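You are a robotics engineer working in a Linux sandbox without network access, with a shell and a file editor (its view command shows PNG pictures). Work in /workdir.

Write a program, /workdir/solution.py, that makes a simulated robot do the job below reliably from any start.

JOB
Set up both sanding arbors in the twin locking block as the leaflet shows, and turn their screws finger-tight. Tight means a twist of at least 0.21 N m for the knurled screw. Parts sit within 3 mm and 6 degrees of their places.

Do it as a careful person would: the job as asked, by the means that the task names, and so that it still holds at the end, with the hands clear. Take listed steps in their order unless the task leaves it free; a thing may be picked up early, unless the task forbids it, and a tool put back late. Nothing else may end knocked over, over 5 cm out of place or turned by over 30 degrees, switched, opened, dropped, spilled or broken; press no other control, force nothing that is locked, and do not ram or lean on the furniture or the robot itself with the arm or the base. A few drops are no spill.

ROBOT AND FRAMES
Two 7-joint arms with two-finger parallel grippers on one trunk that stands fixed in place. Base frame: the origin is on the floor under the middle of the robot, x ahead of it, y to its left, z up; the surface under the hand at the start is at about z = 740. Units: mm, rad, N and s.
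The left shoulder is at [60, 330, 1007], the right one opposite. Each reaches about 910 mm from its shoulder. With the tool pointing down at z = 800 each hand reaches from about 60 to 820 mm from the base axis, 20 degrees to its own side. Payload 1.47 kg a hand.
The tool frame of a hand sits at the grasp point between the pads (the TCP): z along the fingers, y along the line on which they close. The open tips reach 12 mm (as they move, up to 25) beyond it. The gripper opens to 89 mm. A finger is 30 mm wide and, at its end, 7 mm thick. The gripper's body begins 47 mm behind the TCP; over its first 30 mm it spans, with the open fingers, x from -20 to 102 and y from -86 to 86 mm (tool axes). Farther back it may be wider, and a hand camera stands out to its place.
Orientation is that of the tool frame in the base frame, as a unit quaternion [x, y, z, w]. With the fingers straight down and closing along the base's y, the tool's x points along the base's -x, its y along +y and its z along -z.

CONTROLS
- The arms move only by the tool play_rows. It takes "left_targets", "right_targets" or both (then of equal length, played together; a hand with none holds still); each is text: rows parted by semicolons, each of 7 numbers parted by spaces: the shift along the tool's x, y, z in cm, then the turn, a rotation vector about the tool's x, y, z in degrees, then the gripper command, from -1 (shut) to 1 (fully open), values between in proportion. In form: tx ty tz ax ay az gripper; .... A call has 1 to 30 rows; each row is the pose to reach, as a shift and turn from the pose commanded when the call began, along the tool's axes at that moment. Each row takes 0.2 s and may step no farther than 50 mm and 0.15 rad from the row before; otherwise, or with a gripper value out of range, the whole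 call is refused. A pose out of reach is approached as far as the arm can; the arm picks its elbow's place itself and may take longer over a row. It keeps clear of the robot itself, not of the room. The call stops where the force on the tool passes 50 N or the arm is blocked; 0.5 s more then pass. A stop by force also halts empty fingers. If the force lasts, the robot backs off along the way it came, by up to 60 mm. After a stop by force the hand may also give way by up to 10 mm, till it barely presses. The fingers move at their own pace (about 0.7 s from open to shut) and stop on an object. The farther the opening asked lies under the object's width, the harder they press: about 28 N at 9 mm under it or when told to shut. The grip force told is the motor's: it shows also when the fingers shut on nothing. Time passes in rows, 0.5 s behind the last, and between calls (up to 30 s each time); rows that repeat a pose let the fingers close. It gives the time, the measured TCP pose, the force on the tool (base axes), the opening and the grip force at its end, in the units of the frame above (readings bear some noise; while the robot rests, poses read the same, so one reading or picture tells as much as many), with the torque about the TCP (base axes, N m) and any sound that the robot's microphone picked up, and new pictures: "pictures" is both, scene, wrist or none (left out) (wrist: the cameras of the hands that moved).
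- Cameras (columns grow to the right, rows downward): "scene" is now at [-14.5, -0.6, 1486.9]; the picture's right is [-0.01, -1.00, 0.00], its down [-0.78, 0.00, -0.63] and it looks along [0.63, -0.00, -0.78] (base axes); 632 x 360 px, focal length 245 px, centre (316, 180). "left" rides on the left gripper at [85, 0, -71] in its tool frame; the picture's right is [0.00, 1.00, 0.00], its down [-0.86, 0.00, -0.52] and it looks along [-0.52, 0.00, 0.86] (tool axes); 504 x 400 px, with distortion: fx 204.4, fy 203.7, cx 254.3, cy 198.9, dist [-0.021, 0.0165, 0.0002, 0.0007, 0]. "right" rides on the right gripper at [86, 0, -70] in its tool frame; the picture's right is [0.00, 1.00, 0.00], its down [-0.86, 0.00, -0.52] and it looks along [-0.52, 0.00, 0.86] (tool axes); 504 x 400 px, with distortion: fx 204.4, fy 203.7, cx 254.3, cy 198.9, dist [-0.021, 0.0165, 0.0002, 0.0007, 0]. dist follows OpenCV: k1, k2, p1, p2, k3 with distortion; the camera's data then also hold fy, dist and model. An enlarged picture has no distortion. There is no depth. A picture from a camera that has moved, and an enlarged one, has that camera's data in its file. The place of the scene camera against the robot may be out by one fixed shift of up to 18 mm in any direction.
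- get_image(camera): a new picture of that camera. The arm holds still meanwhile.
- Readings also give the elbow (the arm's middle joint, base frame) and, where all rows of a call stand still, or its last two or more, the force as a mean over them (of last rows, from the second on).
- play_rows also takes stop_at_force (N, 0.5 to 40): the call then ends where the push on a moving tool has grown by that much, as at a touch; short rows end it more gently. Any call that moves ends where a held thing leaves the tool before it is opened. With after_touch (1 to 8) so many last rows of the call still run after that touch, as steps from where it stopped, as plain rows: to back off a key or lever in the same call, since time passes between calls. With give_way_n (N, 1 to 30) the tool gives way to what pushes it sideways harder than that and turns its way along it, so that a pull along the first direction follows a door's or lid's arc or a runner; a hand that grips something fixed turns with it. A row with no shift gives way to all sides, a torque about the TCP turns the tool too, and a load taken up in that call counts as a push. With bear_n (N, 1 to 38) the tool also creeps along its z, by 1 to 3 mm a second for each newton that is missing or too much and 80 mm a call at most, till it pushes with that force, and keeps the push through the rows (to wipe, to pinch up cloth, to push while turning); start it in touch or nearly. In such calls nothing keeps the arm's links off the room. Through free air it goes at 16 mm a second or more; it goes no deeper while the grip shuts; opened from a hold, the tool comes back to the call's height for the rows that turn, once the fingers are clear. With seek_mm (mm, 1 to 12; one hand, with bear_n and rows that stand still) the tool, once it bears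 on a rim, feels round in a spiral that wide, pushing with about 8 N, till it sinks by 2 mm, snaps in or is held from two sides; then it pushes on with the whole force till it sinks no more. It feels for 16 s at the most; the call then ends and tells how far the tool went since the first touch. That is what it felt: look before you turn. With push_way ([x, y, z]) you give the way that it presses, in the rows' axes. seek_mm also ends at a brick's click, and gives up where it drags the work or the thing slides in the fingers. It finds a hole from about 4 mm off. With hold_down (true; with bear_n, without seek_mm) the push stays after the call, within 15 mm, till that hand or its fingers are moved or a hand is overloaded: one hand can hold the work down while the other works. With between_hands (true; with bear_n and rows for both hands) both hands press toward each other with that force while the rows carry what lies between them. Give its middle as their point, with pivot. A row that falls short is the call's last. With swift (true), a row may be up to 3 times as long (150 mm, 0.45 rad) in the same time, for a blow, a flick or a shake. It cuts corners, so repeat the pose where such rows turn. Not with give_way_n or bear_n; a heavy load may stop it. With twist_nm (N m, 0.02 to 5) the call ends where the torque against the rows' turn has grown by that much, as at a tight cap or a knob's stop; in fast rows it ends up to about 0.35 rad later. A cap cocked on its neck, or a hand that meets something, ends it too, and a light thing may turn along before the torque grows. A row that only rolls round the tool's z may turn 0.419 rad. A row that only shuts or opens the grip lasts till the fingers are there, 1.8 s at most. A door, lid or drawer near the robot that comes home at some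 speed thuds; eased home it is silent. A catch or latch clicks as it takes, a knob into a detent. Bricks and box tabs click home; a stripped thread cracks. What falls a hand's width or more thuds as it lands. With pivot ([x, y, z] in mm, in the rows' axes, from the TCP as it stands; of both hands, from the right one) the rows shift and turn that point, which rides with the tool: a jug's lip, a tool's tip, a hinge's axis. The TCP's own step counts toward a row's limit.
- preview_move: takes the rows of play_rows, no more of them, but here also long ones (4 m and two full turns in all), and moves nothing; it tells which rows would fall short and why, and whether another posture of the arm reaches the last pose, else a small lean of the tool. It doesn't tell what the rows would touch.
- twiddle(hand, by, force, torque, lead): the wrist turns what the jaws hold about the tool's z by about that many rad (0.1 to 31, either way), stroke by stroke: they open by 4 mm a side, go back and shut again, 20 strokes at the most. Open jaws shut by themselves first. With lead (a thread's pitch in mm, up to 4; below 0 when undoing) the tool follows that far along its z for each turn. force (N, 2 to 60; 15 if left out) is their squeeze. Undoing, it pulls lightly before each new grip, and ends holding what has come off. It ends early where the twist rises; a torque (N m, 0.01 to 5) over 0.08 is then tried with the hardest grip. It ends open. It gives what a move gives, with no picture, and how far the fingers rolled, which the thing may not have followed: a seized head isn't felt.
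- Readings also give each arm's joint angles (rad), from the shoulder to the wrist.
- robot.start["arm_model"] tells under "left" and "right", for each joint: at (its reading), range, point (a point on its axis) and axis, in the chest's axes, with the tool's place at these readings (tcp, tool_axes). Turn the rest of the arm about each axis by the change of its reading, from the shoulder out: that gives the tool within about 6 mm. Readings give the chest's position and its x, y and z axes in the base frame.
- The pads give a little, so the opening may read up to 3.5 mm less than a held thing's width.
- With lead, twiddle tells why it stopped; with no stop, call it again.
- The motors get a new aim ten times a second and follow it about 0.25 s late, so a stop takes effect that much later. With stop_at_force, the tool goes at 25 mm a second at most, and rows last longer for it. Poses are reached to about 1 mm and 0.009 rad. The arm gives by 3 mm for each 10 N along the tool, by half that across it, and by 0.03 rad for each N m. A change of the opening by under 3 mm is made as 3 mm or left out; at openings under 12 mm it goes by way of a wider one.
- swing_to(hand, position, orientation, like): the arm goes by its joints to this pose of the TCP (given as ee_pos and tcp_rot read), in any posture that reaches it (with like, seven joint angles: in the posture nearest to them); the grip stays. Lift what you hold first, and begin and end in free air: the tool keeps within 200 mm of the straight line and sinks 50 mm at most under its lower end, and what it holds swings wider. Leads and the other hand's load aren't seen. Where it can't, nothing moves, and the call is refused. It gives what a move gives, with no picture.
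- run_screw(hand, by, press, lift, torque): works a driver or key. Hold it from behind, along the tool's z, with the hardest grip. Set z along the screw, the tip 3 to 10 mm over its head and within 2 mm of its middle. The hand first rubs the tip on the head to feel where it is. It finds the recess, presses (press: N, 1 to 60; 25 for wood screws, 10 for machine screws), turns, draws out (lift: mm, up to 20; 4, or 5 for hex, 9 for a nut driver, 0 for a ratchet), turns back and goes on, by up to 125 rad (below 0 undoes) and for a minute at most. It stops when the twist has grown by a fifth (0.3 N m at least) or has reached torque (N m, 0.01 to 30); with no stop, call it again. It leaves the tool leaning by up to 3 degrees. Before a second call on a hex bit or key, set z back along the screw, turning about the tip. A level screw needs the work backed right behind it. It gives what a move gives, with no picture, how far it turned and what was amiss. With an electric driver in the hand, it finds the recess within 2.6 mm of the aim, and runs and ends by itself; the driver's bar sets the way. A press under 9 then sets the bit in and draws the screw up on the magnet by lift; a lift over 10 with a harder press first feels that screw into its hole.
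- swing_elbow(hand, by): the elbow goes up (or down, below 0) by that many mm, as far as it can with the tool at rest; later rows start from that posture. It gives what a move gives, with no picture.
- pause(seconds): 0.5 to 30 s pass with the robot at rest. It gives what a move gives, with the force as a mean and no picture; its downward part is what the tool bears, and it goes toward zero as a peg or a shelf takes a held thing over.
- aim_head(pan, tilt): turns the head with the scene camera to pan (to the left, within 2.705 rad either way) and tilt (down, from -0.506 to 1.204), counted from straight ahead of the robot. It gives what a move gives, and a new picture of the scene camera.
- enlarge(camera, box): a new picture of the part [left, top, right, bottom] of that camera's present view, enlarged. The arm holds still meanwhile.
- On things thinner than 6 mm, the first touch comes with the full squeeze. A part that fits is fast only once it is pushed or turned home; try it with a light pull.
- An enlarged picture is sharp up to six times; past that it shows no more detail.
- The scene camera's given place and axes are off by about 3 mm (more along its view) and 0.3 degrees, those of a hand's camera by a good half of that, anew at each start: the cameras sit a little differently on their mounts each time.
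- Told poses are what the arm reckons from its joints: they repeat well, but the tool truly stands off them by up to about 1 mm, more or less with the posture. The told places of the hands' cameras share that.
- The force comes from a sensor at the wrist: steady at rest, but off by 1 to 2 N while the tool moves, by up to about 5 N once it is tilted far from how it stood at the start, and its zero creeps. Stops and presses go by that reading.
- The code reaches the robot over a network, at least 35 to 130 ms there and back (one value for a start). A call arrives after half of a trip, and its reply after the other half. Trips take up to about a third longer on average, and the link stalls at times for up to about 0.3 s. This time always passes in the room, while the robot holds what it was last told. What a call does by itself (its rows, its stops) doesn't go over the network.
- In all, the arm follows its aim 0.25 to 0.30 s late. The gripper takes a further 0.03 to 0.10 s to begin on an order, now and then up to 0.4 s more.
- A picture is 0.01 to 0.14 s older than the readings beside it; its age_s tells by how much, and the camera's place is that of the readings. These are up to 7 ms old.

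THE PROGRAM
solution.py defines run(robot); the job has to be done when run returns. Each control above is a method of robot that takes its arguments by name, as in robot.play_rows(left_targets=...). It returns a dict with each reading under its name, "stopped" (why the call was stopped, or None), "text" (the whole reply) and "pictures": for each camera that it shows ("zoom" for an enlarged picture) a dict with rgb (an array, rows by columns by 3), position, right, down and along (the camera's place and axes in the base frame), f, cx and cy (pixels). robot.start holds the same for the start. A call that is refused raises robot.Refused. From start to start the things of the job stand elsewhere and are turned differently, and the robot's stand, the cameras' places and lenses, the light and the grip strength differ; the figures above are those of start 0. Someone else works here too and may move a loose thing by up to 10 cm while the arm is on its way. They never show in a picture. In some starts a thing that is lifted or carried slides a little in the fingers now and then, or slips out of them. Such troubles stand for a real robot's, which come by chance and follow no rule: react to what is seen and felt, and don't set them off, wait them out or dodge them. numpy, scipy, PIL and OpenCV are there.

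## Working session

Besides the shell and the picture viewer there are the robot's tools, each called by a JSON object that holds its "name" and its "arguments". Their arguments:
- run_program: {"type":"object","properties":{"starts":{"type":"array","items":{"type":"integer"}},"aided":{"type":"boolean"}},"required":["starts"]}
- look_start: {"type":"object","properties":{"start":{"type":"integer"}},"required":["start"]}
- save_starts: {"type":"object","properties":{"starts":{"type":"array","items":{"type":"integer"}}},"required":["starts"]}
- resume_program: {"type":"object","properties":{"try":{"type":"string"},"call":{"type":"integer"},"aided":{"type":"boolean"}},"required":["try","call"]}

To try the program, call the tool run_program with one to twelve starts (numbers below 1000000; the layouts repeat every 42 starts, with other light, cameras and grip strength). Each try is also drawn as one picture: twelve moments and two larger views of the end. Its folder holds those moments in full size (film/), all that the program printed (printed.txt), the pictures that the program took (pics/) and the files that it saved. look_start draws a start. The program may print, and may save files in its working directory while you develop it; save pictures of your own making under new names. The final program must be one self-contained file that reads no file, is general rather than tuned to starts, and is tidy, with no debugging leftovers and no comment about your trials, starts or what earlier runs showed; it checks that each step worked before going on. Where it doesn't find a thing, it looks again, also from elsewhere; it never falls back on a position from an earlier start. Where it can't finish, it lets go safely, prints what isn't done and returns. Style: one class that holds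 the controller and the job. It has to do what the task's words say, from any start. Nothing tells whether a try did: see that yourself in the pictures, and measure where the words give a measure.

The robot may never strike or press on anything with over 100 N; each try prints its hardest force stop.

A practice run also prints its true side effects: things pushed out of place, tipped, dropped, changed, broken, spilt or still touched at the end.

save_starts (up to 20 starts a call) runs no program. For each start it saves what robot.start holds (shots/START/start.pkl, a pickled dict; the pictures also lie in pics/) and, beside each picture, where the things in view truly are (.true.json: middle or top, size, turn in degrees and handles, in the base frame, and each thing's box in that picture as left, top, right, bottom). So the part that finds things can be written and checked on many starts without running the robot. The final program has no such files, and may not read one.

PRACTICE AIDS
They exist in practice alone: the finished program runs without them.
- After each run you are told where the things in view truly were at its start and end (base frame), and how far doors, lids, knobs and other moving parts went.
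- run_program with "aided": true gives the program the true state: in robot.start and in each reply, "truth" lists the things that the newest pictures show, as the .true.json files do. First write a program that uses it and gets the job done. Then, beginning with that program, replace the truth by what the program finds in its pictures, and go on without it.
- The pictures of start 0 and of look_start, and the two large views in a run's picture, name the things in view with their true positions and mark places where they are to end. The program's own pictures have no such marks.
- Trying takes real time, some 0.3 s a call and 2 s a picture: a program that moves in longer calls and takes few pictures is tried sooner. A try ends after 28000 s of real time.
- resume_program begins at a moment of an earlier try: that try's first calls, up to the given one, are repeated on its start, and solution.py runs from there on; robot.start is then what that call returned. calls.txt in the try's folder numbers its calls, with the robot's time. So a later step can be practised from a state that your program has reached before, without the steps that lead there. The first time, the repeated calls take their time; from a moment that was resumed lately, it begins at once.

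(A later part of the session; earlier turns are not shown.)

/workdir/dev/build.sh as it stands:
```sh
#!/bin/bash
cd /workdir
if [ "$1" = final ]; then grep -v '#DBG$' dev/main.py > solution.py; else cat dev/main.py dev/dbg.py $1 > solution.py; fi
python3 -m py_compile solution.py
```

```bash
cd /workdir; sed -n 1170,1540p dev/main.py
```

```text
    def turn_over(self, giver, name, kind):
        """Passes an upturned part to the other hand, which takes it from its true top; returns that hand."""
        taker, held, part = OTHER[giver], self.held[giver], PARTS[kind]
        lean = self.arbor_stance(taker, name)[1]
        rooms = {hand: MEETING + [0, 110 * SIDE[hand], 0] for hand in SIDE}
        block = self.block_middle()
        spare_places = [np.array([block[0] - 140, block[1] + y, TABLE + 25]) for y in range(-120, 121, 40)]
        spare_place = max(spare_places, key=lambda place: self.clearance(place[None], None))
        self.park(taker)
        self.rise(giver, TRAVEL_Z, step=25)
        self.opening[taker] = part["width"] + 14
        try:
            for hand in (giver, taker):
                self.move(hand, rooms[hand], 90 * SIDE[hand])
                self.move(hand, rooms[hand], 90 * SIDE[hand], 90 + (held["lean"] if hand == giver else 0))
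            self.move(giver, MEETING)
            place, rot = self.pose(giver)
            frame = self.attitude(90 * SIDE[taker], 90) @ self.turn("z", -90 * SIDE[taker]) @ DOWN.T
            length = SCREW_LENGTH if kind == "screw" else part["height"]
            face = place + rot @ (held["seen"] - held["bias"]) + length * frame[:, 2]
            grip = face + frame @ self.grip_place(kind, np.zeros(3), self.attitude(0, lean))
            self.move(taker, rooms[taker], rot=frame @ self.attitude(0, lean))
            self.move(taker, grip + 35 * frame[:, 2], step=20)
            self.stay(taker)
            self.glide(taker, grip, step=5, stop_at_force=5)
            self.log("handover miss", self.place_of(taker) - grip)  #DBG
            self.dbg_scene()  #DBG
            if np.linalg.norm(self.place_of(taker) - grip) > 2.5:
                raise Setback("the hands do not meet")
            self.grasp(taker, part["width"], self.wrist_yaw(taker, spare_place), lean)
            self.held[taker]["place"] = spare_place
            self.note_held(taker, kind, face, frame[:, 2])
            self.set_fingers(giver, held["opening"])
        finally:
            self.part_hands(rooms)
        return taker

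    def part_hands(self, rooms):
        """Draws the hands apart after they have met, and turns them upright."""
        level = [hand for hand in SIDE if self.aim[hand][1][2, 2] > -0.7]
        for hand in level:
            with suppress(Slipped):
                self.move(hand, rooms[hand], step=20)
        for hand in level:
            with suppress(Slipped):
                self.move(hand, rooms[hand], rot=self.attitude(90 * SIDE[hand], 90))
            with suppress(Slipped):
                self.move(hand, rooms[hand], 90 * SIDE[hand])
        if not any(self.held.values()):
            raise Slipped("it slipped out of the fingers")

    def view_held(self, hand, kind, expected):
        """The middle of a held part's top in the tool frame, and how far the part has tipped in the fingers."""
        part = PARTS[kind]
        self.stay(hand)
        place, rot = self.pose(hand)
        view = self.picture(hand, place + rot @ expected - part["height"] / 3 * UP, part["width"] + 22)
        fit = self.locate(view, view["tcp"] + view["rot"] @ expected, 6, part["rims"], 2.0, 3.0)
        if fit is None:
            self.log("NOT SEEN IN HAND")  #DBG
            raise Setback(f"the {kind} sits badly in the fingers")
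        top = view["rot"].T @ (fit[0] - view["tcp"])
        tipped = float(np.degrees(np.arcsin(np.cross(UP, fit[1]) @ view["rot"][:, 1])))
        self.log("held", kind, "expected", expected, "seen", top, "tilt", tipped, round(fit[2], 2))  #DBG
        return top, tipped

    def fetch(self, name, kind):
        """Picks up a part for this arbor; returns the hand that has it."""
        hand, thing = self.choose(name, kind)
        if hand not in self.camera_error:
            self.calibrate(hand, self.arbor_top("A" if hand == "left" else "B"))
        if name not in self.spindles[hand] or kind == "screw":
            self.measure_spindle(hand, name)
        self.take_part(hand, kind, thing["top"], name)
        if "upturned" in self.held[hand]["kind"]:
            self.spindles[OTHER[hand]].setdefault(name, self.spindles[hand][name])
            hand = self.turn_over(hand, name, kind)
        return hand

    def line_up(self, hand, name, kind, mouth, length):
        """Brings the held part's lower end just over the mouth; returns the TCP's height over that end."""
        held = self.held[hand]
        steep = abs(held["upright"]) > 36
        yaw, lean = self.arbor_stance(hand, name, held["upright"] if steep else held["lean"])
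        over = TRAVEL_Z + 80 if steep else TRAVEL_Z - 15
        self.rise(hand, over, step=25)
        self.travel(hand, self.arbor_top(name) + (64 if kind == "screw" else 52) * UP, yaw, lean, over=over)
        seen, tipped = (held["seen"], 0.0) if steep else self.view_held(hand, kind, held["seen"])
        tipped -= held["tipped"]
        self.log("moved in hand", seen - held["seen"], tipped)  #DBG
        if np.linalg.norm(seen - held["seen"]) < 0.8 and abs(tipped) < 1.5:
            seen, tipped = held["seen"], 0.0
        end = self.attitude(yaw, lean - tipped) @ (seen - held["bias"]) - length * UP
        self.move(hand, mouth - end + 7 * UP, yaw, lean - tipped, step=20)
        return -end[2]

    def slide_on(self, hand, name, kind):
        """Lowers the held part down the spindle; feels for the way in, and turns the part where it binds."""
        spindle, seat = self.spindles[hand][name], self.stack_top_height(name)
        seated = seat + self.line_up(hand, name, kind, spindle, PARTS[kind]["height"])
        entered = max(1.5, ARBOR_SEATED_TOP - (7 if "drum" in kind else 13) - seat)
        gap = self.lower(hand, seated - 1.5, 7) - 1.5
        self.log("left", gap)  #DBG
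        for _ in range(2):
            if gap > entered:
                self.press(hand, 7, seek_mm=3)
                gap = self.place_of(hand)[2] - seated
                self.log("left after seek", gap)  #DBG
        if gap > entered + 1:
            raise Setback(f"the {kind} does not go onto the spindle")
        if kind != "washer":
            self.work_down(hand, spindle, seated)

    def work_down(self, hand, spindle, seated):
        """Turns the gripped part and lowers it, by turns, until the hand is down at the height seated."""
        for twist in (15, 8, 15, 8):
            if self.place_of(hand)[2] > seated + 2:
                self.swivel(hand, spindle, SIDE[hand] * twist)
                self.lower(hand, seated - 1.5, 8, step=3)
                self.log("left after twist", self.place_of(hand)[2] - seated)  #DBG

    def free_part(self, hand, name, kind, gap):
        """Takes hold of a part that is stuck so far above its place, and works it down."""
        spindle, part = self.spindles[hand][name], PARTS[kind]
        yaw, lean = self.arbor_stance(hand, name)
        top = np.array([*spindle[:2], self.stack_top_height(name) + part["height"] + gap])
        grip = self.grip_place(kind, top, self.attitude(yaw, lean))
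        self.rise(hand, ARBOR_SEATED_TOP + 52, step=20)
        self.set_fingers(hand, part["width"] + 12)
        self.move(hand, grip + 20 * UP, yaw, lean, step=10)
        self.descend(hand, grip)
        self.grip_in_place(hand, kind)
        self.work_down(hand, spindle, grip[2] - gap)
        self.set_fingers(hand, part["width"] + 12)

    def grip_in_place(self, hand, kind):
        """Shuts the fingers on a part that stays on its arbor."""
        self.grasp(hand, PARTS[kind]["width"], self.yaw_of(hand), 0.0, soft="drum" in kind)
        self.held[hand] = None

    def feel_part(self, hand, name, kind):
        """Sets the finger tips on the newest part, either side of the spindle; returns how far it stands proud."""
        top = self.stack_top_height(name) + PARTS[kind]["height"]
        yaw, lean = self.arbor_stance(hand, name)
        rot, tip = self.attitude(yaw, lean), self.tip_length(27.0)
        tips = np.array([*(tip * rot[:2, 2]), tip * rot[2, 2] - 15 * abs(rot[2, 0])])
        self.rise(hand, ARBOR_SEATED_TOP + 52, step=20)
        self.opening[hand] = 27.0
        self.travel(hand, self.spindles[hand][name] + 26 * UP - tips, yaw, lean)
        self.stay(hand)
        return self.lower(hand, top - tips[2] - 5, 5) - 5

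    def bring_home(self, hand, name, kind):
        """Feels whether the newest part is down; while it is not, turns it and presses on it."""
        gap = self.feel_part(hand, name, kind)
        self.log("touch", kind, gap, self.state[hand + "_ft_force"])  #DBG
        for force in (12, 24, 36):
            if gap > SEATED_WITHIN:
                self.free_part(hand, name, kind, gap)
                gap = self.feel_part(hand, name, kind)
                self.log("FREED", gap)  #DBG
            if gap > SEATED_WITHIN:
                self.press(hand, force)
                gap = self.feel_part(hand, name, kind)
                self.log("pressed", force, gap)  #DBG
        self.rise(hand, ARBOR_SEATED_TOP + 52, step=20)
        if gap < -3.5:
            raise Astray(f"the {kind} is not on the spindle")
        if gap > SEATED_WITHIN:
            raise GiveUp(f"the {kind} is stuck on arbor {name}")

    def check_washer(self, hand, name):
        top = np.array([*self.spindles[hand][name][:2], self.stack_top_height(name) + PARTS["washer"]["height"]])
        self.look_down_on(hand, name)
        view = self.picture(hand, top, 60)
        fit = self.locate(view, top, 12, PARTS["washer"]["rims"])
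        self.log("washer", fit and fit[0] - top, self.looks_like(view, top, "washer"))  #DBG
        if self.looks_like(view, top, "washer") < 0.4:
            raise Astray("the washer is not on the spindle")
        if fit is None or np.linalg.norm(fit[0] - top) > 2.5:
            raise Setback("the washer sits askew")

    def put_on(self, name, kind):
        """Puts a part on an arbor and checks that it is there; a check that was cut short is only made again."""
        if not self.placed_by:
            hand = self.fetch(name, kind)
            with suppress(Slipped):
                self.slide_on(hand, name, kind)
            self.set_fingers(hand, PARTS[kind]["width"] + 12)
            self.placed_by = hand
        self.rise(self.placed_by, ARBOR_SEATED_TOP + 52, step=20)
        if kind == "washer":
            self.check_washer(self.placed_by, name)
        else:
            self.bring_home(self.placed_by, name, kind)
        self.stacks[name].append(kind)

    # ------------------------------------------------------------------- screws

    def start_screw(self, name):
        """Stands a screw in the arbor's threaded hole."""
        hand = self.fetch(name, "screw")
        washer = np.array([*self.spindles[hand][name][:2], self.stack_top_height(name)])
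        with suppress(Slipped):
            touching = washer[2] + self.line_up(hand, name, "screw", washer, SCREW_LENGTH)
            depth = 16 - self.lower(hand, touching - 16, 5, step=3)
            self.log("screw depth", depth)  #DBG
            for _ in range(2):
                if depth < 10:
                    self.press(hand, 6, seek_mm=3)
                    depth = touching - self.place_of(hand)[2]
                    self.log("screw depth after seek", depth)  #DBG
            if depth < 8:
                raise Setback("the screw does not go into its hole")
        self.set_fingers(hand, 42.0)
        self.placed_by = hand
        self.rise(hand, washer[2] + 70 + 90 * abs(self.aim[hand][1][2, 0]), step=15)

    def screw_stance(self, hand, name):
        """The yaw from which the wrist can make a whole stroke clockwise over this arbor, and the lean that it needs."""
        above = self.arbor_top(name) + 68 * UP
        yaw = self.wrist_yaw(hand, above, 180) + STROKE / 2
        lean = self.least_lean(hand, above, yaw, 5)
        return yaw if lean else self.wrist_yaw(hand, above, 145 if hand == "left" else 60), lean

    def find_screw_head(self, hand, name):
        """The middle of the head of the screw in this arbor, or None."""
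        washer = np.array([*self.sockets[name][:2], self.stack_top_height(name)])
        yaw, lean = self.screw_stance(hand, name)
        above = self.drawn_in(hand, washer + 68 * UP, [self.attitude(yaw, lean)])
        self.rise(hand, above[2], step=15)
        self.opening[hand] = 44.0
        for turn in (0.0, -50.0):
            self.travel(hand, above, yaw + turn, lean, over=above[2])
            self.stay(hand)
            view = self.picture(hand, washer + 21 * UP, 60)
            top = self.locate_over(view, washer, np.arange(15, 31, 1.5), PARTS["screw"]["rims"])
            if top is not None and self.looks_like(view, top, "screw") > 0.5:
                return top
        return None

    def turn_screw(self, hand, top, degrees):
        """Turns the gripped screw clockwise; returns the twist about its axis as the turn ends, in N m."""
        self.swivel(hand, top, -degrees)
        shift = np.cross((self.place_of(hand) - top) / 1000, self.state[hand + "_ft_force"])
        self.log("   twist", self.state[hand + "_torque"][2], shift[2], self.state[hand + "_grip_width"])  #DBG
        return abs(self.state[hand + "_torque"][2] + shift[2])

    def firm_up(self, hand, top):
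        """Turns the screw on with the full grip for as far as fingers can; returns the twist it took, in N m."""
        self.grip_in_place(hand, "screw")
        twists = []
        while len(twists) < 10 and sum(twist > FIRM_NM for twist in twists) < 2:
            twists.append(self.turn_screw(hand, top, STROKE / 10))
        self.swivel(hand, top, 4)
        self.set_fingers(hand, 44.0)
        self.log("FIRM", np.round(twists, 2).tolist())  #DBG
        return sorted(twists)[-2]

    def run_down(self, hand):
        """Twiddles the screw in with the upright hand; returns whether it has begun to resist."""
        self.state = self.robot.twiddle(hand=hand, by=31, force=15, torque=SNUG_NM, lead=THREAD_PITCH)
        self.aim[hand], self.opening[hand] = self.pose(hand), self.state[hand + "_grip_width"]
        self.dbg_state(hand, self.state.get("fingers rolled"))  #DBG
        self.log("TWIDDLE", self.state.get("fingers rolled"), self.state.get("strokes"), self.state["stopped"])  #DBG
        return bool(self.state["stopped"])

    def run_down_leaning(self, hand, top):
        """The same for a leaning hand, which has to swing round the screw's axis instead of its own."""
        place, rot = self.aim[hand]
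        for _ in range(8):
            self.grip_in_place(hand, "screw")
            twist = self.turn_screw(hand, top, STROKE)
            self.set_fingers(hand, 44.0)
            if twist > RESISTING_NM:
                return True
            self.swivel(hand, top, STROKE)
            self.move(hand, place, rot=rot)
        return False

    def fasten(self, name):
        """Starts a screw unless one is there, runs it down, and turns it until it has been felt to be tight twice."""
        hand = self.nearer_hand(self.arbor_top(name))
        yaw, lean = self.screw_stance(hand, name)
        if not self.placed_by:
            self.start_screw(name)
        snug, felt_tight = False, 0
        for _ in range(12):
            top = self.find_screw_head(hand, name)
            if top is None:
                raise Astray("the screw is not in the arbor")
            grip = self.grip_place("screw", top, self.attitude(yaw, lean))
            self.move(hand, grip + 25 * UP, yaw, lean)
            self.lower(hand, grip[2], 6)
            if not snug:
                snug = self.run_down_leaning(hand, top) if lean else self.run_down(hand)
                continue
            twist = self.firm_up(hand, top)
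            snug = twist > RESISTING_NM
            felt_tight += (twist > TIGHT_NM) + (twist > FIRM_NM)
            if felt_tight >= 2:
                if top[2] > self.stack_top_height(name) + PARTS["screw"]["height"] + 3.5:
                    raise GiveUp(f"the screw of arbor {name} is tight before its head is down")
                return self.rise(hand, TRAVEL_Z, step=15)
        raise Setback("the screw does not get tight")

    # ------------------------------------------------------------------ the job

    def recover(self, setback):
        """Sets down what is still held, and looks over the table again if things may lie elsewhere now."""
        carrying = [hand for hand in SIDE if self.held[hand]]
        for hand in carrying:
            self.put_back(hand)
        if carrying or isinstance(setback, Missing):
            self.survey()

    def attempt(self, name, kind):
        setback = self.placed_by = None
        for _ in range(12):
            try:
                self.recover(setback)
                self.log("=== STEP", name, kind)  #DBG
                for hand in SIDE:
                    if self.is_tangled(hand, 1.5):
                        self.untangle(hand)
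                if kind == "arbor":
                    return self.seat_arbor(name)
                return self.fasten(name) if kind == "screw" else self.put_on(name, kind)
            except (Setback, self.robot.Refused) as trouble:
                setback = trouble
                if isinstance(trouble, Astray):
                    self.placed_by = None
                self.log("SETBACK", repr(setback))  #DBG
                self.dbg_scene()  #DBG
        raise GiveUp(f"the {kind} for arbor {name}: {setback}")

    def stand_clear(self):
        for hand in SIDE:
            with suppress(Setback, self.robot.Refused):
                if self.held[hand]:
                    self.put_back(hand)
                self.park(hand)

    def run(self):
        self.to_do = [("B", "arbor"), ("A", "arbor"), *RECIPE, ("A", "screw"), ("B", "screw")]
        try:
            for hand in SIDE:
                self.untangle(hand)
            if not self.search(lambda: self.sockets):
                raise GiveUp("the locking block is not to be seen")
            self.search(lambda: "arbor" in self.stands and "screw" in self.stands)
            while self.to_do:
                self.attempt(*self.to_do[0])
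                self.to_do.pop(0)
        except (GiveUp, Setback, self.robot.Refused) as trouble:
            print(f"Stopped: {trouble}. Not done: " + ", ".join(f"{kind} on {name}" for name, kind in self.to_do))
        self.stand_clear()
        self.dbg_scene()  #DBG


def run(robot):
    ArborJob(robot).run()
```

```bash
cd /workdir; dev/build.sh; tail -5 solution.py
```

```text
    c = self.robot.get_image(camera='scene')['pictures']['scene']
    v = np.array([560, 0, 800.]) - c['position']; z = v @ c['along']
    u, w = c['cx'] + c['f'] * (v @ c['right']) / z, c['cy'] + c['f'] * (v @ c['down']) / z
    self.robot.enlarge(camera='scene', box=[int(u - 110), int(w - 62), int(u + 110), int(w + 62)]); _n[0] += 1
ArborJob.log = _log; ArborJob.dbg_state = _st; ArborJob.dbg_pic = _pic; ArborJob.dbg_scene = _scene
```

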